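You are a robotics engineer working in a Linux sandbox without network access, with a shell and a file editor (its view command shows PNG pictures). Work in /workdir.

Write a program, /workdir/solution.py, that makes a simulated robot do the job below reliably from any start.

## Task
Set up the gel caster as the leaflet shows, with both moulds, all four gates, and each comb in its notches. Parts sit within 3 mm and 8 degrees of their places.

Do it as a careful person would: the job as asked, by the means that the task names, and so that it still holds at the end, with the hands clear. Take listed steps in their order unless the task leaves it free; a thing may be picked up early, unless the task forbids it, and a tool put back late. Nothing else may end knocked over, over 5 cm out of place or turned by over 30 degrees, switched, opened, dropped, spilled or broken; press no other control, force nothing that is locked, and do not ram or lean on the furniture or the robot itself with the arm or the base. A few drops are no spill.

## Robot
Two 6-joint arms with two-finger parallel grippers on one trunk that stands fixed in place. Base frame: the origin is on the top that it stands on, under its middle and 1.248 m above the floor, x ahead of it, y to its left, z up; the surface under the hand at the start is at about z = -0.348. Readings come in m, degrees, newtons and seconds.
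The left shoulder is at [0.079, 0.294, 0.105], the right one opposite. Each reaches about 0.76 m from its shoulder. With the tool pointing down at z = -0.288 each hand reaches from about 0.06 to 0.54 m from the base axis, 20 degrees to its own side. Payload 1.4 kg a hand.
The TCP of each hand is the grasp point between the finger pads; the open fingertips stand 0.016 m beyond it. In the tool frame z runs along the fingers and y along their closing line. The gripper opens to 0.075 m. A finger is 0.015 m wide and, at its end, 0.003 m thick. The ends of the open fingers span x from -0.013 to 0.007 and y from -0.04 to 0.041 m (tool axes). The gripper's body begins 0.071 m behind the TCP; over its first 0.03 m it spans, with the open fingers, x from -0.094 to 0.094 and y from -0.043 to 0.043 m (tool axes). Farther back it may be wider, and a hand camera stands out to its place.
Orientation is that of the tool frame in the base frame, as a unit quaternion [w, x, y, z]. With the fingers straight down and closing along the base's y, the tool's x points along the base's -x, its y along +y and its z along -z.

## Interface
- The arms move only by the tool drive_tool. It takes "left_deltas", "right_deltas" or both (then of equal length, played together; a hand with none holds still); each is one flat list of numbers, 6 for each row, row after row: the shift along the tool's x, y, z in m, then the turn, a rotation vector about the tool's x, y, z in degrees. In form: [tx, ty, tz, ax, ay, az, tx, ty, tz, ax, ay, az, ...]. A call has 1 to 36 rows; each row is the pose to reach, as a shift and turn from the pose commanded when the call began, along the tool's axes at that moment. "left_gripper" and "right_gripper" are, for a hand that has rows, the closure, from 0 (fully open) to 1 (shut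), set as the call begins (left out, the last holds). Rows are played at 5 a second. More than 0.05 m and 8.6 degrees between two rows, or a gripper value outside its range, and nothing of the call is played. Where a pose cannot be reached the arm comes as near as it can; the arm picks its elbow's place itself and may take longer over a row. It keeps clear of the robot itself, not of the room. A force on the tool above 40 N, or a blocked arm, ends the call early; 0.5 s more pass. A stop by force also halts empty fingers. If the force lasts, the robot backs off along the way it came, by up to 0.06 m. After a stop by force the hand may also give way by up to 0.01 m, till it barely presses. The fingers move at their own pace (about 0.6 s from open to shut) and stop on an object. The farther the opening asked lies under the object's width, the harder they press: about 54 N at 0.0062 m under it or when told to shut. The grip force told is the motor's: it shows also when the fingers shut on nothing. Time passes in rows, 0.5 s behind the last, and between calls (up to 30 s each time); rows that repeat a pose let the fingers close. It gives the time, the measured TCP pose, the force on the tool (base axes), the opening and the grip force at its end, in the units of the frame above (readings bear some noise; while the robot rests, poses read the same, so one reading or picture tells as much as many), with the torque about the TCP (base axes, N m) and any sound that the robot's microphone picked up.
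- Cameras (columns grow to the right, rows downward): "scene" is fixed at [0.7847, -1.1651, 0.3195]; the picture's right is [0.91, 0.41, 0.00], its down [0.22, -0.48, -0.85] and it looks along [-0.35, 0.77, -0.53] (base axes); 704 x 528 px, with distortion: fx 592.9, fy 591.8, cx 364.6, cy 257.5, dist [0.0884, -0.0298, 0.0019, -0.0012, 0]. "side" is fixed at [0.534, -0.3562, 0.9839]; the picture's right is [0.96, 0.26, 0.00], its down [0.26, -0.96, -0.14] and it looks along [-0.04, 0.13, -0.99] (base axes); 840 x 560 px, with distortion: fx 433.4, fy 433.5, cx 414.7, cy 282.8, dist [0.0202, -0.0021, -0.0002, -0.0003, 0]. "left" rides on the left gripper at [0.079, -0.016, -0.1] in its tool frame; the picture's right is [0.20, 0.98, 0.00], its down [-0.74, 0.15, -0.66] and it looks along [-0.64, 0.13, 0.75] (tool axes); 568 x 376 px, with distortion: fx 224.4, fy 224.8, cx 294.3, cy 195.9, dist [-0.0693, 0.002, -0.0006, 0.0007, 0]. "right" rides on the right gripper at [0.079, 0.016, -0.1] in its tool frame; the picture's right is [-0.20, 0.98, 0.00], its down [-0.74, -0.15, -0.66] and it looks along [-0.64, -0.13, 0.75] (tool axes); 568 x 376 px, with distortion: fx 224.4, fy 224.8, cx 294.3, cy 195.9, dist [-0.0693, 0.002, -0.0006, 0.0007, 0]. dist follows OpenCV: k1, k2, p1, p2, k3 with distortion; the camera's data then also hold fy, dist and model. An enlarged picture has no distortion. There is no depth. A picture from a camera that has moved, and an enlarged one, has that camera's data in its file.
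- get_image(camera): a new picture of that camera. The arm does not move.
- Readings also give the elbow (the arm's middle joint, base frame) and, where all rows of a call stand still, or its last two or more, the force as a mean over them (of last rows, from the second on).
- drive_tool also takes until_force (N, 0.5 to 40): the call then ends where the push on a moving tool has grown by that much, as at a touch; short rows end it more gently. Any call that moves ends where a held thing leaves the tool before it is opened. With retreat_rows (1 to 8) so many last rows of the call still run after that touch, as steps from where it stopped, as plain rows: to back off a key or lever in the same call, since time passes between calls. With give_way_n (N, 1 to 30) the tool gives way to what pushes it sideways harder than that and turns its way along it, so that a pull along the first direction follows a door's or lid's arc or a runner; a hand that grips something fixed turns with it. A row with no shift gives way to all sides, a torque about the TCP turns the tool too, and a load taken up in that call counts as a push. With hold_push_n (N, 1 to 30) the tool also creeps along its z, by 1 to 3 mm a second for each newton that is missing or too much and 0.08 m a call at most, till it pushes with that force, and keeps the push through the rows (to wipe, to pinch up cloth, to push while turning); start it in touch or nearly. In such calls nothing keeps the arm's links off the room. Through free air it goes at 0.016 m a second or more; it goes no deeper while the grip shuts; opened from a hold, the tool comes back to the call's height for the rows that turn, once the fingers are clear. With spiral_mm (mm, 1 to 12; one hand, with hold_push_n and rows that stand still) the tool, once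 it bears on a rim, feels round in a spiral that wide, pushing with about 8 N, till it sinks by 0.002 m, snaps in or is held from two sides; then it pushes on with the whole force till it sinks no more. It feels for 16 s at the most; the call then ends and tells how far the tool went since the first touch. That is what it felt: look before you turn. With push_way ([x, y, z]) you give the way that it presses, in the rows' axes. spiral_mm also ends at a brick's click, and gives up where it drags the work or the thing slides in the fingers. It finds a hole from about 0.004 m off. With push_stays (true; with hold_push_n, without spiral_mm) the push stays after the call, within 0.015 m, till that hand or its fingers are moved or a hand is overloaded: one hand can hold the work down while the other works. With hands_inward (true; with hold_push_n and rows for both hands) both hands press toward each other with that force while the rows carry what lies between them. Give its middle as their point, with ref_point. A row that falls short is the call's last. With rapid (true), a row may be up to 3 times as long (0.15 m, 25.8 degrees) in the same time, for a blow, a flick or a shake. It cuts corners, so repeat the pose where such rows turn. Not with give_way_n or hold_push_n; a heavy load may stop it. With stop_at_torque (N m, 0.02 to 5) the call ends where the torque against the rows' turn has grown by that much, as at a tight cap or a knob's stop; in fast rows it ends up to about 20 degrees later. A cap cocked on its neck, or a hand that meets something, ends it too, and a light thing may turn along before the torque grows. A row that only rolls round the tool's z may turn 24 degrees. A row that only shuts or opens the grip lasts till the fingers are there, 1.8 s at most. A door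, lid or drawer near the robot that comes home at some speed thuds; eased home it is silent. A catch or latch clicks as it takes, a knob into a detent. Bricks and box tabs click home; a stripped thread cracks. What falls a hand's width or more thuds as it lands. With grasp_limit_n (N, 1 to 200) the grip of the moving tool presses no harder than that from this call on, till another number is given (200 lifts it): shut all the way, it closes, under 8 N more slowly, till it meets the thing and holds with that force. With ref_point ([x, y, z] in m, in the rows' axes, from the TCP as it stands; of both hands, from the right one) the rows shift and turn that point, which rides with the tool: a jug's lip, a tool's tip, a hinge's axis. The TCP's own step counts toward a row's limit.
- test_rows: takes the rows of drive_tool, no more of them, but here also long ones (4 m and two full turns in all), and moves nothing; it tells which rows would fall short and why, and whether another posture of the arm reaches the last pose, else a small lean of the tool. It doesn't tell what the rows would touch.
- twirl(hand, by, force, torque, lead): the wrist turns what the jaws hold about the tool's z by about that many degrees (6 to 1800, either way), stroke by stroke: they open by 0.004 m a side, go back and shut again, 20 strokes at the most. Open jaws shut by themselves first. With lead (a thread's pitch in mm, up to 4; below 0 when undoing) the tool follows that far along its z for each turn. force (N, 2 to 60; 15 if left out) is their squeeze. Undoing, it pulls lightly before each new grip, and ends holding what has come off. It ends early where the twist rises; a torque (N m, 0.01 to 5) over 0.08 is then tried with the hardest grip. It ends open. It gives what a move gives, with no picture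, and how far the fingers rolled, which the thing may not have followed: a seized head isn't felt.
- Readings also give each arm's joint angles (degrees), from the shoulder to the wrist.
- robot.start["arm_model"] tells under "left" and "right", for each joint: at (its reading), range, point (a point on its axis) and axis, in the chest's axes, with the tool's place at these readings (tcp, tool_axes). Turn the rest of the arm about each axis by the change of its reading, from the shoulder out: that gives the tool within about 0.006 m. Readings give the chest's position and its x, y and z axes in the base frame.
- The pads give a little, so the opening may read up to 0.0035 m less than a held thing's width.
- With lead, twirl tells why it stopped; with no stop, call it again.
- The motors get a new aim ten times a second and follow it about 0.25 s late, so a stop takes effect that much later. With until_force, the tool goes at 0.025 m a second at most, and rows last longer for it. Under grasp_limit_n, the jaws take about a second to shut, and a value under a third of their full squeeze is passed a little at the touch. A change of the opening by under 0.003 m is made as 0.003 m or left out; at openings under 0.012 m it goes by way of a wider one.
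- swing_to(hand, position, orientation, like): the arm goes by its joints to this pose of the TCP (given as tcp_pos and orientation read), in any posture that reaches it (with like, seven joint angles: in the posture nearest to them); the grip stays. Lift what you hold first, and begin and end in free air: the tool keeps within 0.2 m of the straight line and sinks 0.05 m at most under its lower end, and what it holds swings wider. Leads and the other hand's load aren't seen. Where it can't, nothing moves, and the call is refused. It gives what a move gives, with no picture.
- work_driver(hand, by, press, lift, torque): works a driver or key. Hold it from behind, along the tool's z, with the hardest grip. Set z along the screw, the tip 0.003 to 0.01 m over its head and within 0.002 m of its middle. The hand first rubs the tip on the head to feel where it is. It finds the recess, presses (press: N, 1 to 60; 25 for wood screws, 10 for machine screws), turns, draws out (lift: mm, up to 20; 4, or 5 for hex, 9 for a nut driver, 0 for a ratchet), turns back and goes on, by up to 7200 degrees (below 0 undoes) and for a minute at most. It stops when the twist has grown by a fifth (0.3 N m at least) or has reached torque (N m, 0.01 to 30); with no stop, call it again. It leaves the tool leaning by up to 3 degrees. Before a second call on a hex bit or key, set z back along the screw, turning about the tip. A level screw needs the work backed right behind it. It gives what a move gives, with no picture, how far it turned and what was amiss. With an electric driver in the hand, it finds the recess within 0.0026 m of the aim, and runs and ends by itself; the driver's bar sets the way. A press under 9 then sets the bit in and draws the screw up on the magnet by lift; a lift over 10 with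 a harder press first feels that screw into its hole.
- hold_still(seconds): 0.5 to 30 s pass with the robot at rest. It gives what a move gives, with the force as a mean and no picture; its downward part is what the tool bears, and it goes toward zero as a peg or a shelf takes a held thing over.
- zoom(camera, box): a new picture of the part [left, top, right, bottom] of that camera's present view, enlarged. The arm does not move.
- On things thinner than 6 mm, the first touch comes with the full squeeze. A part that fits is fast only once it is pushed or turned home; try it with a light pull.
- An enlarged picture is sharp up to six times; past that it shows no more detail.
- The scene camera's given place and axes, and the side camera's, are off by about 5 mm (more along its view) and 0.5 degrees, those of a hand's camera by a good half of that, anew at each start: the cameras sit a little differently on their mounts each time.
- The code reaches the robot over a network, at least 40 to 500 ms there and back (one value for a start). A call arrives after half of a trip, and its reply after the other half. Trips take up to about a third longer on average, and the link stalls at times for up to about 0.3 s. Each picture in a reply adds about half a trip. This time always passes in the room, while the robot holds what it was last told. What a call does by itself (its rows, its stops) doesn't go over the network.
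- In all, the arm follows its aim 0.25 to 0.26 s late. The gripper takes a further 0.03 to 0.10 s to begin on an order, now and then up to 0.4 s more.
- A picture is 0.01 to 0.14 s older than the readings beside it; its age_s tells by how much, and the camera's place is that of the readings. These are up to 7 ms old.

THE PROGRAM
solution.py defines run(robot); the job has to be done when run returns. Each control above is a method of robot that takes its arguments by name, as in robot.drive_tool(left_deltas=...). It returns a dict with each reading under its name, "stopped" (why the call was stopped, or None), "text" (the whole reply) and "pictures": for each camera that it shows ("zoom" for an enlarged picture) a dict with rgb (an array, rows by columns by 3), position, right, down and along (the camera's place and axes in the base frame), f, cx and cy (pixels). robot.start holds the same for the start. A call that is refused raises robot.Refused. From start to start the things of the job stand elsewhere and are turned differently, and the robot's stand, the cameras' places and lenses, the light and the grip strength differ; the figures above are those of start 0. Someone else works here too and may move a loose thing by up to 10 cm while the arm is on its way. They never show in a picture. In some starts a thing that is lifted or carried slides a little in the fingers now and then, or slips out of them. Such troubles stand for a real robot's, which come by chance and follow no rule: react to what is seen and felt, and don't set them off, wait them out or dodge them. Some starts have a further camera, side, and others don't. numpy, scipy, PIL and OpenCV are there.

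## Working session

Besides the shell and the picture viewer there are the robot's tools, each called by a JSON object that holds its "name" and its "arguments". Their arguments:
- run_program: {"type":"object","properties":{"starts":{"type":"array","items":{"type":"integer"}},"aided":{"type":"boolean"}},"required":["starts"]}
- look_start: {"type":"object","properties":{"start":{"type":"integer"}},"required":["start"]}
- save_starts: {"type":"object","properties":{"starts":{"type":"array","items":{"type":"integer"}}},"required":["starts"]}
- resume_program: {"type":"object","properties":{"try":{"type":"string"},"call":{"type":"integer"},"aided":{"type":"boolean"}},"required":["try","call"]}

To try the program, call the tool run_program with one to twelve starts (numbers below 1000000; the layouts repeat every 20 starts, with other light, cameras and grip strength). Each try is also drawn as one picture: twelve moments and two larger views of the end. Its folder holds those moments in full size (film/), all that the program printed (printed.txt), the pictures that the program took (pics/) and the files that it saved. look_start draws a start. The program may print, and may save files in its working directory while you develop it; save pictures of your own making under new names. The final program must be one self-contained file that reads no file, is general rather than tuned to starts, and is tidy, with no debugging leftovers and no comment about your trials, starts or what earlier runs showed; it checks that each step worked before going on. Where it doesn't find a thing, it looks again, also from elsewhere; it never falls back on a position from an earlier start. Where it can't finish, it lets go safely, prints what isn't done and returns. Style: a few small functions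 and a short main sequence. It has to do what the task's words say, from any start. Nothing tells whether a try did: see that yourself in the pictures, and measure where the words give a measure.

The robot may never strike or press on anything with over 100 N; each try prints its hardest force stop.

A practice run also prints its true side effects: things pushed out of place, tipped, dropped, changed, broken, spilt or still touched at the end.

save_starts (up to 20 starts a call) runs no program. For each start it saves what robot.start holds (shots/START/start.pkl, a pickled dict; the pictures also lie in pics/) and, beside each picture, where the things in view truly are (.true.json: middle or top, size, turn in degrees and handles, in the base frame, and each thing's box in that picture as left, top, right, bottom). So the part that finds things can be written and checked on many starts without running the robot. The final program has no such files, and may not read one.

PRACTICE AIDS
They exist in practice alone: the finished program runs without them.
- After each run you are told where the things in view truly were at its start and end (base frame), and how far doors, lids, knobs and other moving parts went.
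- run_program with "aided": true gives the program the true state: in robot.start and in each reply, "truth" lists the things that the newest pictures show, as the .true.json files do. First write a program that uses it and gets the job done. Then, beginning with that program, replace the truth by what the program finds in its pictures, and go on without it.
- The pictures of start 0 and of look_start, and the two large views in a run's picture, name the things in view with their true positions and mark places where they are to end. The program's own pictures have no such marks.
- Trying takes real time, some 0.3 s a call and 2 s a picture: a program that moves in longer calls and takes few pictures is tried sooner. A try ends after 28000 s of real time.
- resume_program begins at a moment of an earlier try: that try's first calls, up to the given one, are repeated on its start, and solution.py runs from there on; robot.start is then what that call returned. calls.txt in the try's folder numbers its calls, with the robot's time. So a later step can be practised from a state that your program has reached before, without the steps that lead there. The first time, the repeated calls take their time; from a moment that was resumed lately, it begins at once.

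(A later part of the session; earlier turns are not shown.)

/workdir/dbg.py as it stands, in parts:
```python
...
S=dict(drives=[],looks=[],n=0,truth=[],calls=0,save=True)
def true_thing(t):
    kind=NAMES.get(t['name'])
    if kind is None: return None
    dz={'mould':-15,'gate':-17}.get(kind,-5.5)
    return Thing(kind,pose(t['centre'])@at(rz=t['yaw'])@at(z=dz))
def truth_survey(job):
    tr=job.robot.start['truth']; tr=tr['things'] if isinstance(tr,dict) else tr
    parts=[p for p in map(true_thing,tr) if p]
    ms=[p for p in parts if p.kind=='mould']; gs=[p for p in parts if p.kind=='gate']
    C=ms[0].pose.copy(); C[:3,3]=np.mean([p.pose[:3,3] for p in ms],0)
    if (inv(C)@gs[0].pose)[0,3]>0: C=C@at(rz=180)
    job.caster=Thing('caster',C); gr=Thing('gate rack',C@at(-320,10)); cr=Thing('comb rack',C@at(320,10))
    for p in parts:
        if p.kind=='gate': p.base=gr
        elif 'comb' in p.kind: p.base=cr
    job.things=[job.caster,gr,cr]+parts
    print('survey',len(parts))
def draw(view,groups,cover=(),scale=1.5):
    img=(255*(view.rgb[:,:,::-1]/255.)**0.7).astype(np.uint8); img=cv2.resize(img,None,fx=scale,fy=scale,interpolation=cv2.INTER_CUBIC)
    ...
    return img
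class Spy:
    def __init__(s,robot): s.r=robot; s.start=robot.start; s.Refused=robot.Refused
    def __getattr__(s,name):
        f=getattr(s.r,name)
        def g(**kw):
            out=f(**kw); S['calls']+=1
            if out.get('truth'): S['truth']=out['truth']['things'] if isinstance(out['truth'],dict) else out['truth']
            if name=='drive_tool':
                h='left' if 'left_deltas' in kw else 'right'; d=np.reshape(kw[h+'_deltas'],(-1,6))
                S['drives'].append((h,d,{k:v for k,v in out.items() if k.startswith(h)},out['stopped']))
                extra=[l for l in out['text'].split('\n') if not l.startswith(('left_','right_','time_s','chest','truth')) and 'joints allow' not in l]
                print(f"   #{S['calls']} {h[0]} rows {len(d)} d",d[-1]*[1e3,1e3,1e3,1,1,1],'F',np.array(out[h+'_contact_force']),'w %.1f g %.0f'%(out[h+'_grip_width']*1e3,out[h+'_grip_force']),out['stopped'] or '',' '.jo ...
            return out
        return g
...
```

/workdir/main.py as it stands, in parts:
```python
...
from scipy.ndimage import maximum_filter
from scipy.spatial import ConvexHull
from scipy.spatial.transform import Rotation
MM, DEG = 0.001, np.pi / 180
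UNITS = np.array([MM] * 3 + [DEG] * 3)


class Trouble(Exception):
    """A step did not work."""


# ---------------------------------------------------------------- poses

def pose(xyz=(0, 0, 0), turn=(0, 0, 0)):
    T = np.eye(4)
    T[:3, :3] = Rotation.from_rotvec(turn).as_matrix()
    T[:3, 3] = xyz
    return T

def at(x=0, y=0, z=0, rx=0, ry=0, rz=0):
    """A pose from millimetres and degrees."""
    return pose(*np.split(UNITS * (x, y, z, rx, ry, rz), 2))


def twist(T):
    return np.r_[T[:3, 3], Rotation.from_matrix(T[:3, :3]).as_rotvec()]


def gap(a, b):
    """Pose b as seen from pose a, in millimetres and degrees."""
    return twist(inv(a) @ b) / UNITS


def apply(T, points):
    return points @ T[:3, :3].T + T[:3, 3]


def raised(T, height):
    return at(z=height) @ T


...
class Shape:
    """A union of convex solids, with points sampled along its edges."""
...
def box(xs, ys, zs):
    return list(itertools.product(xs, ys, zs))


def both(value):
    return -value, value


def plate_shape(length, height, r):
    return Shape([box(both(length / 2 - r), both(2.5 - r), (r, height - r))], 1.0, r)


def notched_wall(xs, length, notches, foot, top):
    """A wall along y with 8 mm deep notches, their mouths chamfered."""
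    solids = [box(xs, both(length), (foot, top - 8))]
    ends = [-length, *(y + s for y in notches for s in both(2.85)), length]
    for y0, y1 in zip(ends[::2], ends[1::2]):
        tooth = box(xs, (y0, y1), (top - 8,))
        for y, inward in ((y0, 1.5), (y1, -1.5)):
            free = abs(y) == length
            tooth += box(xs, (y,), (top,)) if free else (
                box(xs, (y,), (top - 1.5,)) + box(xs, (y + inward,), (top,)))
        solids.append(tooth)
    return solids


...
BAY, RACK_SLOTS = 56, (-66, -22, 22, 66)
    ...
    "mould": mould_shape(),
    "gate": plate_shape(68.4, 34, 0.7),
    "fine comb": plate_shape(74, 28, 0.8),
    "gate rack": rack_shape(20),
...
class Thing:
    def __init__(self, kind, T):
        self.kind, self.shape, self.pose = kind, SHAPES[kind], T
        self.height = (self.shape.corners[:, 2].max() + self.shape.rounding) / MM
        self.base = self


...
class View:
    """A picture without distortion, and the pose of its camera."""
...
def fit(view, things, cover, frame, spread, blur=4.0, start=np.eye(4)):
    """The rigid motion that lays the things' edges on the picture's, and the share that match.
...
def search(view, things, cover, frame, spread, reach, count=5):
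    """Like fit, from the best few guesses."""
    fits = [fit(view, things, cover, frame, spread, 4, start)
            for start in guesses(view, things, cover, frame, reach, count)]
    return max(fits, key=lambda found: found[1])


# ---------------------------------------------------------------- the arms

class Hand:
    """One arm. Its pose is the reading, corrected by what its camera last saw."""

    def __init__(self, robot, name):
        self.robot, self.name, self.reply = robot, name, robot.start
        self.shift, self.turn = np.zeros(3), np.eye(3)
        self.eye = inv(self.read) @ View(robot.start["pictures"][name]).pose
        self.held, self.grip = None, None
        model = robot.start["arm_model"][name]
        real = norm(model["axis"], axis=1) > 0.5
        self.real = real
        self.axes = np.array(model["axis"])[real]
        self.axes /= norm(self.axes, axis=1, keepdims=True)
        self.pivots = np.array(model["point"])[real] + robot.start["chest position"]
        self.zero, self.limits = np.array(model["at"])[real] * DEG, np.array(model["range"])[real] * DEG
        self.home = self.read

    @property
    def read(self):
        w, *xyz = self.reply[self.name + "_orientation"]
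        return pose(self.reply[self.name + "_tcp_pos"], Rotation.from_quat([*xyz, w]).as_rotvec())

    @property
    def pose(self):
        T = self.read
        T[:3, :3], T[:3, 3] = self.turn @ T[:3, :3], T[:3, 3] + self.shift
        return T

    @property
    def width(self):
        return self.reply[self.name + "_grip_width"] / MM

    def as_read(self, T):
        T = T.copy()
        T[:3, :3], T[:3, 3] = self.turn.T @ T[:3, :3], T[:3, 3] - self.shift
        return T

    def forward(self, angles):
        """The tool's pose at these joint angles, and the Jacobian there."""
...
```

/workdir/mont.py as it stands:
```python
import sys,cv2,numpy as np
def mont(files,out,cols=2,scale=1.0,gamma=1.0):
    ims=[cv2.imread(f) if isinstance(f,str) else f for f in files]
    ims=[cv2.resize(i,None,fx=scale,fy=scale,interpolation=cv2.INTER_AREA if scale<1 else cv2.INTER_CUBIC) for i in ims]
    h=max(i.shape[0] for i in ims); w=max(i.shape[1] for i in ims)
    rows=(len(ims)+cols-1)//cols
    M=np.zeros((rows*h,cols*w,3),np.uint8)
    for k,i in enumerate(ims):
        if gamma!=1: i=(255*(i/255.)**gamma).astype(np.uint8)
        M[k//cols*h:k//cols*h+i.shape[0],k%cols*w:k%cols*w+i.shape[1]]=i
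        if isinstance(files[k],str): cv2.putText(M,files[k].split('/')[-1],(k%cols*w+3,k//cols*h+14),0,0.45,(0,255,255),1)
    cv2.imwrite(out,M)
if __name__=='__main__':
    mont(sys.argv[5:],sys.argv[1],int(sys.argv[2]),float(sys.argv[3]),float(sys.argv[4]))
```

```bash
cd /workdir && cp main.py main_v1.py && python3 - <<'E'
s=open('main.py').read()
a=s.index('def plate_shape'); b=s.index('def notched_wall')
s=s[:a]+s[b:]
s=s.replace("plate_shape(68.4, 34, 0.7)","Shape([box(both(34), both(2.35), (1.6, 32.4)) + box(both(32.4), both(2.35), (0, 34))], 1.0)")
s=s.replace("plate_shape(74, 28, 0.8)","Shape([box(both(36.2), both(1.7), (0.8, 27.2))], 1.0, 0.8)")
a=s.index('# ---------------------------------------------------------------- the arms')
s=s[:a]+'''# ---------------------------------------------------------------- the arms

class Hand:
    """One arm. Its pose is the reading, corrected by what its camera last saw."""

    SLACK = np.array([0.4, 0.8, 0.8, 1.4, 1.2, 1.2]) * DEG

    def __init__(self, robot, name):
        self.robot, self.name, self.reply = robot, name, robot.start
        self.side = 1 if name == "left" else -1
        self.shift, self.turn = np.zeros(3), np.eye(3)
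        self.home = self.read
        self.eye = inv(self.home) @ View(robot.start["pictures"][name]).pose
        self.held = None
        model = {key: np.array(value) for key, value in robot.start["arm_model"][name].items()}
        real = norm(model["axis"], axis=1) > 0.5
        self.axes = model["axis"][real] / norm(model["axis"][real], axis=1, keepdims=True)
        self.pivots = model["point"][real] + robot.start["chest position"]
        self.zero, self.limits = model["at"][real] * DEG, model["range"][real] * DEG

    @property
    def read(self):
        w, *xyz = self.reply[self.name + "_orientation"]
        return pose(self.reply[self.name + "_tcp_pos"], Rotation.from_quat([*xyz, w]).as_rotvec())

    @property
    def pose(self):
        T = self.read
        T[:3, :3], T[:3, 3] = self.turn @ T[:3, :3], T[:3, 3] + self.shift
        return T

    @pose.setter
    def pose(self, T):
        self.shift, self.turn = T[:3, 3] - self.read[:3, 3], T[:3, :3] @ self.read[:3, :3].T

    @property
    def width(self):
        return self.reply[self.name + "_grip_width"] / MM

    def as_read(self, T):
        T = T.copy()
        T[:3, :3], T[:3, 3] = self.turn.T @ T[:3, :3], T[:3, 3] - self.shift
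        return T

    def forward(self, angles):
        """The tool's pose as it would read at these joint angles, and the Jacobian there."""
        turns = Rotation.from_rotvec(self.axes * (angles - self.zero)[:, None]).as_matrix()
        T, pivots, axes = np.eye(4), [], []
        for pivot, axis, turn in zip(self.pivots, self.axes, turns):
            pivots.append(apply(T, pivot))
            axes.append(T[:3, :3] @ axis)
            T[:3] = T[:3] @ np.r_[np.c_[turn, pivot - turn @ pivot], [[0, 0, 0, 1]]]
        T = T @ self.home
        return T, np.c_[np.cross(axes, T[:3, 3] - pivots), axes].T

    def solve(self, goal):
        """Joint angles for a pose and their least distance from a limit, in degrees."""
        goal, angles = self.as_read(goal), self.limits.mean(1) * (0, 1, 1, 1, 1, 0) + (0, 0.6, 0, 0.6, 0, 0)
        for _ in range(20):
            T, J = self.forward(angles)
            miss = np.r_[goal[:3, 3] - T[:3, 3], twist(goal @ inv(T))[3:]]
            if norm(miss) < 1e-5:
                return angles, np.minimum(angles - self.limits[:, 0], self.limits[:, 1] - angles).min() / DEG
            step = np.linalg.solve(J.T @ J + 1e-5 * np.eye(6), J.T @ miss)
            angles = angles + step / max(1, norm(step) / 0.5)
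        return angles, -90.0

    def drive(self, path, **options):
        """Play poses as rows, the last one twice."""
        rows = [gap(self.read, T) * (MM, MM, MM, 1, 1, 1) for T in [*path, path[-1]]]
        self.reply = self.robot.drive_tool(**{self.name + "_deltas": np.ravel(rows).tolist()}, **options)
        if self.held and self.width < self.held.thickness - 3:
            raise Dropped(f"the {self.held.kind} slipped out of the {self.name} hand")

    def line(self, end, speed):
        way = gap(self.read, end)
        count = int(min(28, max(1, norm(way[:3]) / speed + 0.99, norm(way[3:]) / 4.5 + 0.99)))
        return [self.read @ at(*way * (1 - np.cos(np.pi * n / count)) / 2) for n in range(1, count + 1)]

    def step(self, goal, speed=20):
        """Go straight to a pose, at about so many millimetres a row."""
        self.drive(self.line(self.as_read(goal), speed))

    def ease(self, goal):
        """Come down to a pose with each joint turning one set way, so friction acts alike each time."""
        angles, room = self.solve(goal)
        if room < 1:
            raise Trouble(f"the {self.name} hand cannot reach")
        down = np.linalg.solve(self.forward(angles)[1], [0, 0, -10 * MM, 0, 0, 0])
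        back = np.where(down > -0.3 * DEG, 1, -1) * np.clip(abs(down), self.SLACK, 4 * DEG)
        path = [self.forward(angles - share * back)[0] for share in (1, 0.7, 0.45, 0.25, 0.1, 0)]
        self.drive(self.line(path[0], 15) + path)

    def move(self, goal, speed=20):
        for _ in range(4):
            self.step(goal, speed)
            miss = gap(self.pose, goal)
            if norm(miss[:3]) < 12 and norm(miss[3:]) < 4:
                return
        raise Trouble(f"the {self.name} hand does not get where it should")

    def open(self, width, force=200):
        self.drive([self.read], **{self.name + "_gripper": 1 - width / 75}, grasp_limit_n=force)

    def fingers(self):
        return [Thing("finger" + sign, self.pose @ at(y=side * self.width / 2))
                for sign, side in (("+", 1), ("-", -1))]

    def load(self):
        """The held part, where it is now."""
        self.held.pose = self.pose @ self.grip
        return self.held

    def picture(self, area=(0.27, 0.08, 0.77, 0.6)):
        height, width = self.robot.start["pictures"][self.name]["rgb"].shape[:2]
        corners = np.round(np.array(area) * (width, height, width, height)).astype(int).tolist()
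        view = View(self.robot.zoom(camera=self.name, box=corners)["pictures"]["zoom"])
        view.pose = self.pose @ self.eye
        return view

    def calibrate(self):
        """Find the camera's place on the hand from the open fingers."""
        view = self.picture((0.33, 0.3, 0.71, 0.68))
        motion, score = search(view, self.fingers(), (), self.pose, [3] * 3 + [0.3] * 3, (6, 6, 0, 0, 0, 0))
        self.eye = inv(self.pose) @ inv(motion) @ view.pose
        return score

    def orient(self, view, things, reach=None):
        """Correct the hand's pose by things that stand still; tell how well they match."""
        cover, frame = self.fingers() + ([self.load()] if self.held else []), pose(self.pose[:3, 3])
        if reach:
            motion, score = search(view, things, cover, frame, [15] * 3 + [4] * 3, reach)
        else:
            motion, score = fit(view, things, cover, frame, [2] * 3 + [0.7] * 3)
        if score > MATCH:
            self.pose = inv(motion) @ self.pose
            view.pose = self.pose @ self.eye
        return score

    def inspect(self, view, cover):
        """Measure how the held part sits in the fingers; search for it if it has slid."""
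        part, cover = Thing(self.held.kind, self.pose @ self.taken), [*cover, *self.fingers()]
        motion, score = fit(view, [part], cover, self.pose, (1, 0.3, 1, 0.4, 0.7, 0.4))
        if score < self.match - 0.03:
            slid, better = search(view, [part], cover, self.pose, (8, 0.3, 8, 0.4, 12, 0.4), (12, 0, 12, 0, 25, 0))
            if better > score + 0.03:
                motion, score = slid, better
                x, _, z, _, ry, _ = gap(np.eye(4), inv(self.pose) @ slid @ self.pose)
                self.taken = at(x, 0, z, 0, ry, 0) @ self.taken
        self.grip, self.match = inv(self.pose) @ motion @ part.pose, max(score, 0.7)
        return score


# ---------------------------------------------------------------- handling

SEATS = [("mould", at(x, 0, 14)) for x in both(BAY)]
SEATS += [("gate", at(x, y, 17)) for x in both(BAY) for y in both(53.5)]
SEATS += [("coarse comb", at(-BAY, 32, 36)), ("fine comb", at(-BAY, 0, 36)),
          ("fine comb", at(BAY, 32, 36)), ("coarse comb", at(BAY, 0, 36))]


def grasp(part, turn, lean):
    """The tool's pose on a part: across a mould's walls, or on a plate's faces."""
    across = 90 if part.kind == "mould" else 0
    return at(z=part.height - 10, rz=across + turn) @ at(ry=180 + lean) @ at(z=-8)


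class Job:
    def __init__(self, robot):
        self.robot = robot
        self.hands = [Hand(robot, "left"), Hand(robot, "right")]
        self.caster, self.things, self.seated = None, [], {}

    def group(self, base):
        return [t for t in self.things if t.base is base]

    def plan(self, part, seat):
        """The hand, grasp and turn of the seat that leave the joints room with the least lean."""
        options = []
        for hand, turn, flip in itertools.product(self.hands, (0, 180), (0, 180)):
            goal = seat @ at(rz=flip)
            if abs(gap(part.pose, goal)[5]) > 120:
                continue
            way = norm(part.pose[:2, 3] - goal[:2, 3]) + norm(part.pose[:2, 3] - hand.pivots[0, :2])
            for lean in range(-5, -40, -5):
                grip = grasp(part, turn, lean)
                room = min(hand.solve(raised(T @ grip, lift))[1] for T in (part.pose, goal) for lift in (-12, 60))
                options.append((max(0, 14 - room) * 5 - lean + 10 * way, hand, grip, goal))
                if room > 14:
                    break
        return min(options, key=lambda option: option[0])

    def choose(self, stage):
        """Share out the parts of a stage among its free seats; the hardest move comes first."""
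        seats = [n for n, (kind, _) in enumerate(SEATS) if stage in kind and n not in self.seated]
        parts = [t for t in self.things if t.kind in {SEATS[n][0] for n in seats} and t not in self.seated.values()]
        plans = [[(*self.plan(part, self.caster.pose @ SEATS[n][1]), part, n) if part.kind == SEATS[n][0] else (1e4,)
                  for part in parts] for n in seats]
        pairs = zip(*linear_sum_assignment([[plan[0] ** 2 for plan in row] for row in plans]))
        cost, *best = max((plans[i][j] for i, j in pairs), key=lambda plan: plan[0])
        if cost > 110:
            raise Trouble(f"no hand reaches a {stage} and its place")
        return best

    def travel(self, hand, goal):
        """Go up, across over all the things, and down to a pose."""
        tops = [apply(t.pose, t.shape.corners)[:, 2].max() for t in self.things if t is not hand.held]
        floor = max(tops) / MM + (65 if hand.held else 45)
        if hand.pose[2, 3] / MM < floor - 5:
            hand.move(raised(hand.pose, floor - hand.pose[2, 3] / MM), 15)
        hand.move(raised(goal, max(0, floor - goal[2, 3] / MM)), 25)
        hand.ease(goal)

    def park(self, hand):
        """Wait high over this hand's end of the kit."""
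        x, y, z = self.caster.pose[:3, 3] / MM
        goal = at(min(x, 330), y + hand.side * 320, max(z + 150, 100), ry=180)
        if norm(gap(hand.pose, goal)[:3]) > 30:
            self.travel(hand, goal)

    def look(self, hand, base, reach=None):
        """Place the hand by a base and what sits in it, and the held part in the hand."""
        view = hand.picture()
        score = hand.orient(view, self.group(base), reach)
        if score < MATCH and not reach:
            score = hand.orient(view, self.group(base), (15, 15, 6, 0, 0, 3))
        if score < MATCH:
            raise Lost(base)
        if hand.held:
            hand.inspect(view, self.group(base))
        return view

    def measure(self, hand, view, part):
        """Fit one part that stands in a base; tell how well it matches."""
        cover = [t for t in self.group(part.base) if t is not part] + hand.fingers()
        motion, score = fit(view, [part], cover, part.pose, (1.5, 0.5, 0.5, 2, 0.7, 1))
        part.pose = motion @ part.pose
        return score

    def pick(self, hand, part, grip):
        mould = part.kind == "mould"
        hand.open(75 if mould else 24)
        self.travel(hand, raised(part.pose @ grip, 45))
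        self.look(hand, part.base, (38, 38, 6, 0, 0, 6))
        for _ in range(4):
            hand.ease(part.pose @ grip)
            self.measure(hand, self.look(hand, part.base), part)
            miss = gap(part.pose @ grip, hand.pose)
            if (abs(miss) < (3, 2 if mould else 1.2, 2.5, 1.5, 2, 1.5)).all():
                break
        hand.open(0, 20 if mould else 35)
        if abs(hand.width - part.thickness) > 3:
            raise Trouble(f"the fingers did not close on the {part.kind}")
        x, _, z, _, ry, _ = gap(part.pose @ grip, hand.pose)
        hand.held, hand.match, part.base = part, 1.0, None
        hand.grip = hand.taken = inv(grip @ at(x, 0, z, 0, ry, 0))
        hand.step(raised(hand.pose, 30), 8)

    def insert(self, hand, goal):
        """Line the held part up over its seat and lower it in; tell whether it went home."""
        for _ in range(6):
            hand.ease(raised(goal, 28.5) @ inv(hand.grip))
            self.look(hand, self.caster)
            if (abs(gap(raised(goal, 28.5), hand.load().pose)) < (1, 1, 2.5, 1.5, 2, 1)).all():
                break
        for lift in (20.5, 13, 5.5, -2.5):
            part, grip = hand.load().pose, hand.grip
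            miss = gap(part, raised(goal, lift)) * (0.6, 0.6, 1, 0.5, 0.3, 0.5)
            hand.step(part @ at(*miss) @ inv(grip), 3)
            self.look(hand, self.caster)
            if gap(goal, hand.load().pose)[2] > lift + 4 or abs(gap(grip, hand.grip)[4]) > 4:
                return False
        return True

    def place(self, hand, goal):
        part = hand.held
        self.travel(hand, raised(goal, 45) @ inv(hand.grip))
        self.look(hand, self.caster, (30, 30, 6, 0, 0, 6))
        for _ in range(5):
            if self.insert(hand, goal):
                break
            hand.step(raised(hand.pose, 36 - gap(goal, hand.load().pose)[2]), 6)
            self.look(hand, self.caster)
        else:
            raise Trouble(f"the {part.kind} does not go in")
        hand.held, part.base, part.pose = None, self.caster, goal
        hand.open(75 if part.kind == "mould" else 22)
        hand.step(raised(hand.pose, 32), 8)
        score = self.measure(hand, self.look(hand, self.caster), part)
        if score < MATCH or (abs(gap(goal, part.pose)) > (2.6, 2, 2, 5, 4, 4)).any():
            raise Trouble(f"the {part.kind} is not in its seat")


def run(robot):
    job = Job(robot)
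    for hand in job.hands:
        hand.calibrate()
    job.survey()
    for stage in ("mould", "gate", "comb"):
        while any(stage in kind and n not in job.seated for n, (kind, _) in enumerate(SEATS)):
            hand, grip, goal, part, n = job.choose(stage)
            job.park(job.hands[hand is job.hands[0]])
            job.pick(hand, part, grip)
            job.place(hand, goal)
            job.seated[n] = part
    for hand in job.hands:
        job.park(hand)
'''
s=s.replace('''    """A step did not work."""
''','''    """A step did not work."""


class Dropped(Trouble):
    """A part left the fingers."""


class Lost(Trouble):
    """A thing is not where it was."""
''')
s=s.replace("UNITS = np.array([MM] * 3 + [DEG] * 3)\n","UNITS = np.array([MM] * 3 + [DEG] * 3)\nMATCH = 0.55  # the share of a shape's edges that a picture has to show\n")
s=s.replace("        self.base = self\n","        self.thickness = 58 if kind == \"mould\" else 5\n        self.base = self\n")
s=s.replace("from scipy.spatial import ConvexHull","from scipy.optimize import linear_sum_assignment\nfrom scipy.spatial import ConvexHull")
open('main.py','w').write(s)
E
python3 - <<'E'
s=open('/workdir/dbg.py').read()
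a=s.index('class Spy')
s=s[:a]+'''import builtins
def log(*a):
    with open('log.txt','a') as f: builtins.print(*a,file=f)
def say(*a): log(*a); builtins.print(*a)
class Spy:
    def __init__(s,robot): s.r=robot; s.start=robot.start; s.Refused=robot.Refused
    def __getattr__(s,name):
        f=getattr(s.r,name)
        def g(**kw):
            out=f(**kw); S['calls']+=1
            if out.get('truth'): S['truth']=out['truth']['things'] if isinstance(out['truth'],dict) else out['truth']
            if name=='drive_tool':
                h='left' if 'left_deltas' in kw else 'right'; d=np.reshape(kw[h+'_deltas'],(-1,6))
                extra=[l for l in out['text'].split('\\n') if not l.startswith(('left_','right_','time_s','chest','truth')) and 'joints allow' not in l]
                log(f"   #{S['calls']} t{out['time_s']:.0f} {h[0]} rows {len(d)} d",d[-1]*[1e3,1e3,1e3,1,1,1],'F',np.array(out[h+'_contact_force']),'w %.1f g %.0f'%(out[h+'_grip_width']*1e3,out[h+'_grip_force']),out['stopped'] or '',' '.join(extra)[:300])
                if out['stopped'] or extra: S['notes'].append(f"#{S['calls']} {out['stopped']} {' '.join(extra)[:120]}")
            return out
        return g
def wrap(cls,name,before=None,after=None):
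    f=getattr(cls,name)
    def g(*a,**k):
        if before: before(*a,**k)
        out=f(*a,**k)
        if after: after(out,*a,**k)
        return out
    setattr(cls,name,g)
def true_of(kind,P):
    tt=[(norm(p.pose[:3,3]-P[:3,3]),p,t) for t in S['truth'] for p in [true_thing(t)] if p and p.kind==kind]
    if not tt: return ''
    _,p,t=min(tt,key=lambda a:a[0]); T=p.pose if abs(gap(P,p.pose)[5])<90 else p.pose@at(rz=180)
    h={'gate':17,'mould':15}.get(kind,5.5)
    return f" true-est {gap(P@at(z=h),T@at(z=h))[[0,1,2,5]]} tilt {t['tilt']}"
def after_orient(score,hand,view,things,*a,**k):
    S['n']+=1
    log(f" L{S['n']} #{S['calls']} {hand.name[0]} {things[0].kind} sc {score:.2f} corr {np.r_[hand.shift*1e3,Rotation.from_matrix(hand.turn).as_rotvec()/DEG]}")
    S['scores'].append(score)
    pickle.dump(dict(jpg=cv2.imencode('.png',view.rgb)[1],f=view.f,centre=view.centre,cam=view.pose,hand=hand.name,pose=hand.pose,read=hand.read,eye=hand.eye,width=hand.width,held=hand.held and hand.held.kind,grip=getattr(hand,'grip',None),taken=getattr(hand,'taken',None),group=[(t.kind,t.pose) for t in things],truth=S['truth']),open(f"L{S['n']:03d}.pkl",'wb'))
    cv2.imwrite(f"L{S['n']:03d}.jpg",draw(view,[things,[hand.load()] if hand.held else [],hand.fingers()]))
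def after_inspect(score,hand,view,cover,*a,**k):
    P=hand.load().pose
    log(f"    held {score:.2f} {gap(S.get('goal',P),P)} slid {gap(S['taken'],hand.grip)}"+true_of(hand.held.kind,P))
    cv2.imwrite(f"L{S['n']:03d}.jpg",draw(view,[cover,[hand.load()],hand.fingers()]))
def install(truth=True):
    S.update(notes=[],scores=[],t0=time.time(),c0=time.process_time())
    if truth: m.Job.survey=truth_survey
    wrap(m.Hand,'orient',after=after_orient); wrap(m.Hand,'inspect',after=after_inspect)
    wrap(m.Hand,'calibrate',after=lambda sc,h:log('calibrate',h.name,'%.2f'%sc))
    wrap(m.Job,'measure',after=lambda sc,job,hand,view,part,*a:log(f"    measure {sc:.2f} {gap(S['goal'],part.pose)}"+true_of(part.kind,part.pose)))
    wrap(m.Job,'pick',before=lambda job,hand,part,grip,*a:(S.update(goal=part.pose),log('PICK',hand.name,part.kind,part.pose[:3,3]*1e3,'lean %.0f'%np.degrees(np.arcsin(grip[2,0])))))
    wrap(m.Job,'place',before=lambda job,hand,goal,*a:(S.update(goal=goal,taken=hand.taken),log('PLACE',hand.name,goal[:3,3]*1e3)))
    wrap(m.Job,'insert',after=lambda ok,job,hand,*a:ok or (log('JAM'),S['notes'].append(f"#{S['calls']} jam {hand.held.kind}")))
def go(robot,truth=True):
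    install(truth)
    try: m.run(Spy(robot))
    except Trouble as e:
        say('TROUBLE',type(e).__name__,e if not isinstance(e,Lost) else e.args[0].kind,'at call',S['calls'])
        robot.get_image(camera='scene')
    say('notes',S['notes'][:12]); say('looks',S['n'],'min score %.2f median %.2f'%(min(S['scores']),np.median(S['scores'])),'real %.0f cpu %.0f'%(time.time()-S['t0'],time.process_time()-S['c0']))
'''
s=s.replace("    print('survey',len(parts))\n","")
open('/workdir/dbg.py','w').write(s)
E
cat > solution.py <<'E'
import sys; sys.path.insert(0,'/workdir')
import dbg
def run(robot):
    dbg.go(robot,truth=True)
E
python3 -c "import dbg"
```

```text
(no output)
```

{"name": "run_program", "arguments": {"starts": [2,24,21,23], "aided": true}}

```text
start 2: the program ran to its end; ended at 478 s after 296 calls; force stops 0; side effects: none; picture: runs/014_start2/film.png
truly, at the start (base frame, m): gel mould middle [0.353, -0.105, -0.329], turned 90.0 degrees; casting gate middle [0.409, -0.23, -0.316], turned 90.0 degrees; coarse comb middle [0.409, 0.41, -0.315], turned 90.0 degrees; casting gate middle [0.365, -0.23, -0.316], turned 90.0 degrees; fine comb middle [0.365, 0.41, -0.315], turned 90.0 degrees; gel mould middle [0.353, 0.285, -0.329], turned 90.0 degrees; casting gate middle [0.321, -0.23, -0.316], turned 90.0 degrees; fine comb middle [0.277, 0.41, -0.315], turned 90.0 degrees; casting gate middle [0.277, -0.23, -0.316], turned 90.0 degrees; coarse comb middle [0.321, 0.41, -0.315], turned 90.0 degrees; foil cap middle [0.035, -0.175, -0.182], turned -85.0 degrees
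truly, at the end (base frame, m): gel mould middle [0.354, 0.034, -0.315], turned 90.0 degrees; casting gate middle [0.407, 0.033, -0.31], turned 89.0 degrees; coarse comb middle [0.322, 0.034, -0.302], turned 90.0 degrees; casting gate middle [0.3, 0.034, -0.31], turned 90.0 degrees; fine comb middle [0.354, 0.035, -0.302], turned 90.0 degrees; gel mould middle [0.353, 0.146, -0.315], turned 90.0 degrees; casting gate middle [0.299, 0.147, -0.31], turned 90.0 degrees; fine comb middle [0.321, 0.147, -0.302], turned 90.0 degrees; casting gate middle [0.406, 0.145, -0.31], turned 90.0 degrees; coarse comb middle [0.353, 0.147, -0.302], turned 90.0 degrees; foil cap middle [0.035, -0.175, -0.182], turned -85.0 degrees; remote control middle [-0.02, -0.465, 0.01], turned -98.0 degrees; comb holder middle [0.337, 0.41, -0.328], turned 91.0 degrees; gate holder middle [0.344, -0.23, -0.334], turned 90.0 degrees
truly, parts that move: film box flap turns from 0 (shut) to 120 (open) degrees: 16 at the start, 16 to 16 on the way, 16 at the end
notes []
looks 103 min score 0.44 median 0.76 real 695 cpu 52

start 24: the program ran to its end; ended at 554 s after 322 calls; force stops 0; side effects: none; picture: runs/014_start24/film.png
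truly, at the start (base frame, m): gel mould middle [0.297, 0.105, 0.019], turned -90.0 degrees; casting gate middle [0.241, 0.23, 0.032], turned -90.0 degrees; coarse comb middle [0.241, -0.41, 0.033], turned -90.0 degrees; casting gate middle [0.285, 0.23, 0.032], turned -90.0 degrees; fine comb middle [0.285, -0.41, 0.033], turned -90.0 degrees; gel mould middle [0.297, -0.285, 0.019], turned -90.0 degrees; casting gate middle [0.329, 0.23, 0.032], turned -90.0 degrees; fine comb middle [0.373, -0.41, 0.033], turned -90.0 degrees; casting gate middle [0.373, 0.23, 0.032], turned -90.0 degrees; coarse comb middle [0.329, -0.41, 0.033], turned -90.0 degrees; gate holder middle [0.307, 0.23, 0.014], turned -90.0 degrees; comb holder middle [0.307, -0.41, 0.02], turned -90.0 degrees; gel caster middle [0.288, -0.09, 0.023], turned -90.0 degrees; gel kit tray middle [0.307, -0.09, 0.006], turned -90.0 degrees; leaflet middle [0.26, 0.607, 0.133], turned -68.0 degrees; foil cap middle [0.615, 0.175, 0.166], turned 95.0 degrees
truly, at the end (base frame, m): gel mould middle [0.297, -0.034, 0.033], turned -90.0 degrees; casting gate middle [0.351, -0.146, 0.038], turned -90.0 degrees; coarse comb middle [0.329, -0.035, 0.046], turned -91.0 degrees; casting gate middle [0.243, -0.145, 0.038], turned -90.0 degrees; fine comb middle [0.297, -0.035, 0.046], turned -90.0 degrees; gel mould middle [0.297, -0.146, 0.033], turned -90.0 degrees; casting gate middle [0.244, -0.033, 0.038], turned -90.0 degrees; fine comb middle [0.329, -0.146, 0.046], turned -91.0 degrees; casting gate middle [0.35, -0.033, 0.038], turned -90.0 degrees; coarse comb middle [0.297, -0.147, 0.046], turned -90.0 degrees; comb holder middle [0.31, -0.41, 0.02], turned -91.0 degrees; gate holder middle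 [0.31, 0.23, 0.014], turned -90.0 degrees; foil cap middle [0.615, 0.175, 0.166], turned 95.0 degrees; conical flask middle [0.615, 0.175, 0.088], turned 95.0 degrees; gel caster middle [0.288, -0.09, 0.023], turned -90.0 degrees; gel kit tray middle [0.307, -0.09, 0.006], turned -90.0 degrees
truly, parts that move: film box flap turns from 0 (shut) to 120 (open) degrees: 16 at the start, 16 to 16 on the way, 16 at the end; rear unit fourth drawer slides from 0 (shut) to 300 (open) mm: 0 at the start, 0 to 0 on the way, 0 at the end
notes ['#84 jam gate']
looks 115 min score 0.68 median 0.76 real 807 cpu 56

start 21: the program ran to its end; ended at 17 s after 11 calls; force stops 0; side effects: cast bed1 is still touched; picture: runs/014_start21/film.png
truly, at the start (base frame, m): gel mould middle [0.353, -0.155, -0.329], turned 90.0 degrees; casting gate middle [0.409, -0.28, -0.316], turned 90.0 degrees; coarse comb middle [0.409, 0.36, -0.315], turned 90.0 degrees; casting gate middle [0.365, -0.28, -0.316], turned 90.0 degrees; fine comb middle [0.365, 0.36, -0.315], turned 90.0 degrees; gel mould middle [0.353, 0.235, -0.329], turned 90.0 degrees; casting gate middle [0.321, -0.28, -0.316], turned 90.0 degrees; fine comb middle [0.277, 0.36, -0.315], turned 90.0 degrees; casting gate middle [0.277, -0.28, -0.316], turned 90.0 degrees; coarse comb middle [0.321, 0.36, -0.315], turned 90.0 degrees; foil cap middle [0.035, -0.225, -0.182], turned -85.0 degrees
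truly, at the end (base frame, m): gel mould middle [0.357, -0.14, -0.312], turned 93.0 degrees; casting gate middle [0.409, -0.28, -0.316], turned 90.0 degrees; coarse comb middle [0.409, 0.36, -0.315], turned 90.0 degrees; casting gate middle [0.365, -0.28, -0.316], turned 90.0 degrees; fine comb middle [0.365, 0.36, -0.315], turned 90.0 degrees; gel mould middle [0.353, 0.235, -0.329], turned 90.0 degrees; casting gate middle [0.321, -0.28, -0.316], turned 90.0 degrees; fine comb middle [0.277, 0.36, -0.315], turned 90.0 degrees; casting gate middle [0.277, -0.28, -0.316], turned 90.0 degrees; coarse comb middle [0.321, 0.36, -0.315], turned 90.0 degrees; gate holder middle [0.343, -0.28, -0.334], turned 90.0 degrees; gel caster middle [0.362, 0.04, -0.325], turned 90.0 degrees; gel kit tray middle [0.343, 0.04, -0.342], turned 90.0 degrees; conical flask middle [0.035, -0.225, -0.26], turned -85.0 degrees; foil cap middle [0.035, -0.225, -0.182], turned -85.0 degrees; beaker middle [-0.035, -0.135, -0.302], turned -91.0 degrees
TROUBLE Lost mould at call 10
notes []
looks 3 min score 0.12 median 0.27 real 23 cpu 3

start 23: the program ran to its end; ended at 15 s after 9 calls; force stops 0; side effects: none; picture: runs/014_start23/film.png
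truly, at the start (base frame, m): gel mould middle [0.353, -0.155, -0.329], turned 90.0 degrees; casting gate middle [0.409, -0.28, -0.316], turned 90.0 degrees; coarse comb middle [0.409, 0.36, -0.315], turned 90.0 degrees; casting gate middle [0.365, -0.28, -0.316], turned 90.0 degrees; fine comb middle [0.365, 0.36, -0.315], turned 90.0 degrees; gel mould middle [0.353, 0.235, -0.329], turned 90.0 degrees; casting gate middle [0.321, -0.28, -0.316], turned 90.0 degrees; fine comb middle [0.277, 0.36, -0.315], turned 90.0 degrees; casting gate middle [0.277, -0.28, -0.316], turned 90.0 degrees; coarse comb middle [0.321, 0.36, -0.315], turned 90.0 degrees; foil cap middle [0.035, -0.225, -0.182], turned -85.0 degrees
truly, at the end (base frame, m): gel mould middle [0.302, -0.117, -0.329], turned 90.0 degrees; casting gate middle [0.409, -0.28, -0.316], turned 90.0 degrees; coarse comb middle [0.409, 0.36, -0.315], turned 90.0 degrees; casting gate middle [0.365, -0.28, -0.316], turned 90.0 degrees; fine comb middle [0.365, 0.36, -0.315], turned 90.0 degrees; gel mould middle [0.353, 0.235, -0.329], turned 90.0 degrees; casting gate middle [0.321, -0.28, -0.316], turned 90.0 degrees; fine comb middle [0.277, 0.36, -0.315], turned 90.0 degrees; casting gate middle [0.277, -0.28, -0.316], turned 90.0 degrees; coarse comb middle [0.321, 0.36, -0.315], turned 90.0 degrees; gate holder middle [0.343, -0.28, -0.334], turned 90.0 degrees; gel caster middle [0.362, 0.04, -0.325], turned 90.0 degrees; gel kit tray middle [0.343, 0.04, -0.342], turned 90.0 degrees; conical flask middle [0.035, -0.225, -0.26], turned -85.0 degrees; foil cap middle [0.035, -0.225, -0.182], turned -85.0 degrees; foil cap middle [-0.035, -0.135, -0.265], turned -91.0 degrees
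TROUBLE Lost mould at call 8
notes []
looks 1 min score 0.24 median 0.24 real 18 cpu 2
```

```bash
cd /workdir; cat runs/014_start21/log.txt | cut -c1-200; cd runs/014_start21; python3 ../../mont.py ../../v/a.png 2 0.7 1 L001.jpg L003.jpg ../014_start23/L001.jpg; grep -B8 -A3 "sc 0.44" ../014_start2/log.txt | cut -c1-180
```

```text
calibrate left 0.75
calibrate right 0.72
   #3 t4 l rows 11 d [-13.6 248.7 18.3 -0.5 0.1 -0.5] F [-1.6 -0.9 0.0] w 75.0 g 0  
   #4 t6 l rows 8 d [-2.2 -0.0 0.7 0.3 -0.3 0.3] F [0.2 -0.2 -0.2] w 75.0 g 0  
PICK right mould [353.0 -155.0 -344.0] lean -5
   #5 t7 r rows 2 d [-0.0 0.0 0.0 0.0 -0.0 -0.0] F [-0.4 0.2 0.4] w 75.0 g 0  
   #6 t11 r rows 17 d [-30.3 -67.6 367.9 0.6 -4.9 0.4] F [-0.2 -0.5 1.9] w 75.0 g 0  
   #7 t14 r rows 8 d [0.3 -0.8 24.1 0.3 -0.5 -0.6] F [-0.2 -1.6 2.2] w 75.0 g 0  
 L1 #8 r mould sc 0.76 corr [3.0 -7.7 0.4 -2.2 1.9 0.3]
   #9 t17 r rows 10 d [8.1 8.1 45.6 -2.2 -1.6 1.5] F [-1.9 -0.1 2.3] w 75.0 g 0  
 L2 #10 r mould sc 0.12 corr [3.0 -7.7 0.4 -2.2 1.9 0.3]
 L3 #10 r mould sc 0.27 corr [3.0 -7.7 0.4 -2.2 1.9 0.3]
TROUBLE Lost mould at call 10
notes []
looks 3 min score 0.12 median 0.27 real 23 cpu 3
   #179 t290 r rows 21 d [237.7 -32.3 -364.3 3.9 4.4 89.8] F [-0.7 0.2 -1.5] w 22.4 g 0  
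   #180 t293 r rows 8 d [-0.1 -2.7 3.0 0.1 0.1 0.3] F [0.1 -0.9 1.3] w 22.4 g 0  
PICK left fine comb [277.0 410.0 -320.5] lean -5
   #181 t294 l rows 2 d [-0.0 0.0 0.0 -0.0 -0.0 0.0] F [1.1 0.1 -0.5] w 23.8 g 0  
   #182 t299 l rows 21 d [47.1 3.1 346.6 3.1 -3.9 89.2] F [-0.5 -1.0 2.1] w 23.8 g 0  
   #183 t301 l rows 8 d [-1.6 -0.6 3.8 -0.1 -0.6 0.8] F [-0.1 0.2 1.1] w 23.8 g 0  
 L62 #184 l comb rack sc 0.77 corr [2.7 -1.6 2.1 -1.0 -0.9 -0.1]
   #185 t305 l rows 10 d [8.8 -2.8 46.3 0.7 1.5 -0.8] F [0.5 0.1 1.6] w 23.8 g 0  
 L63 #186 l comb rack sc 0.44 corr [2.7 -1.6 2.1 -1.0 -0.9 -0.1]
 L64 #186 l comb rack sc 0.75 corr [5.7 -0.9 2.2 -0.7 -1.2 -0.0]
    measure 0.80 [0.0 -0.1 -0.0 -0.3 -0.5 0.0] true-est [-0.0 0.1 0.0 -0.0] tilt 0
   #187 t308 l rows 8 d [-1.2 -3.8 0.6 0.2 0.3 -0.4] F [0.6 0.1 1.2] w 23.8 g 0  
```

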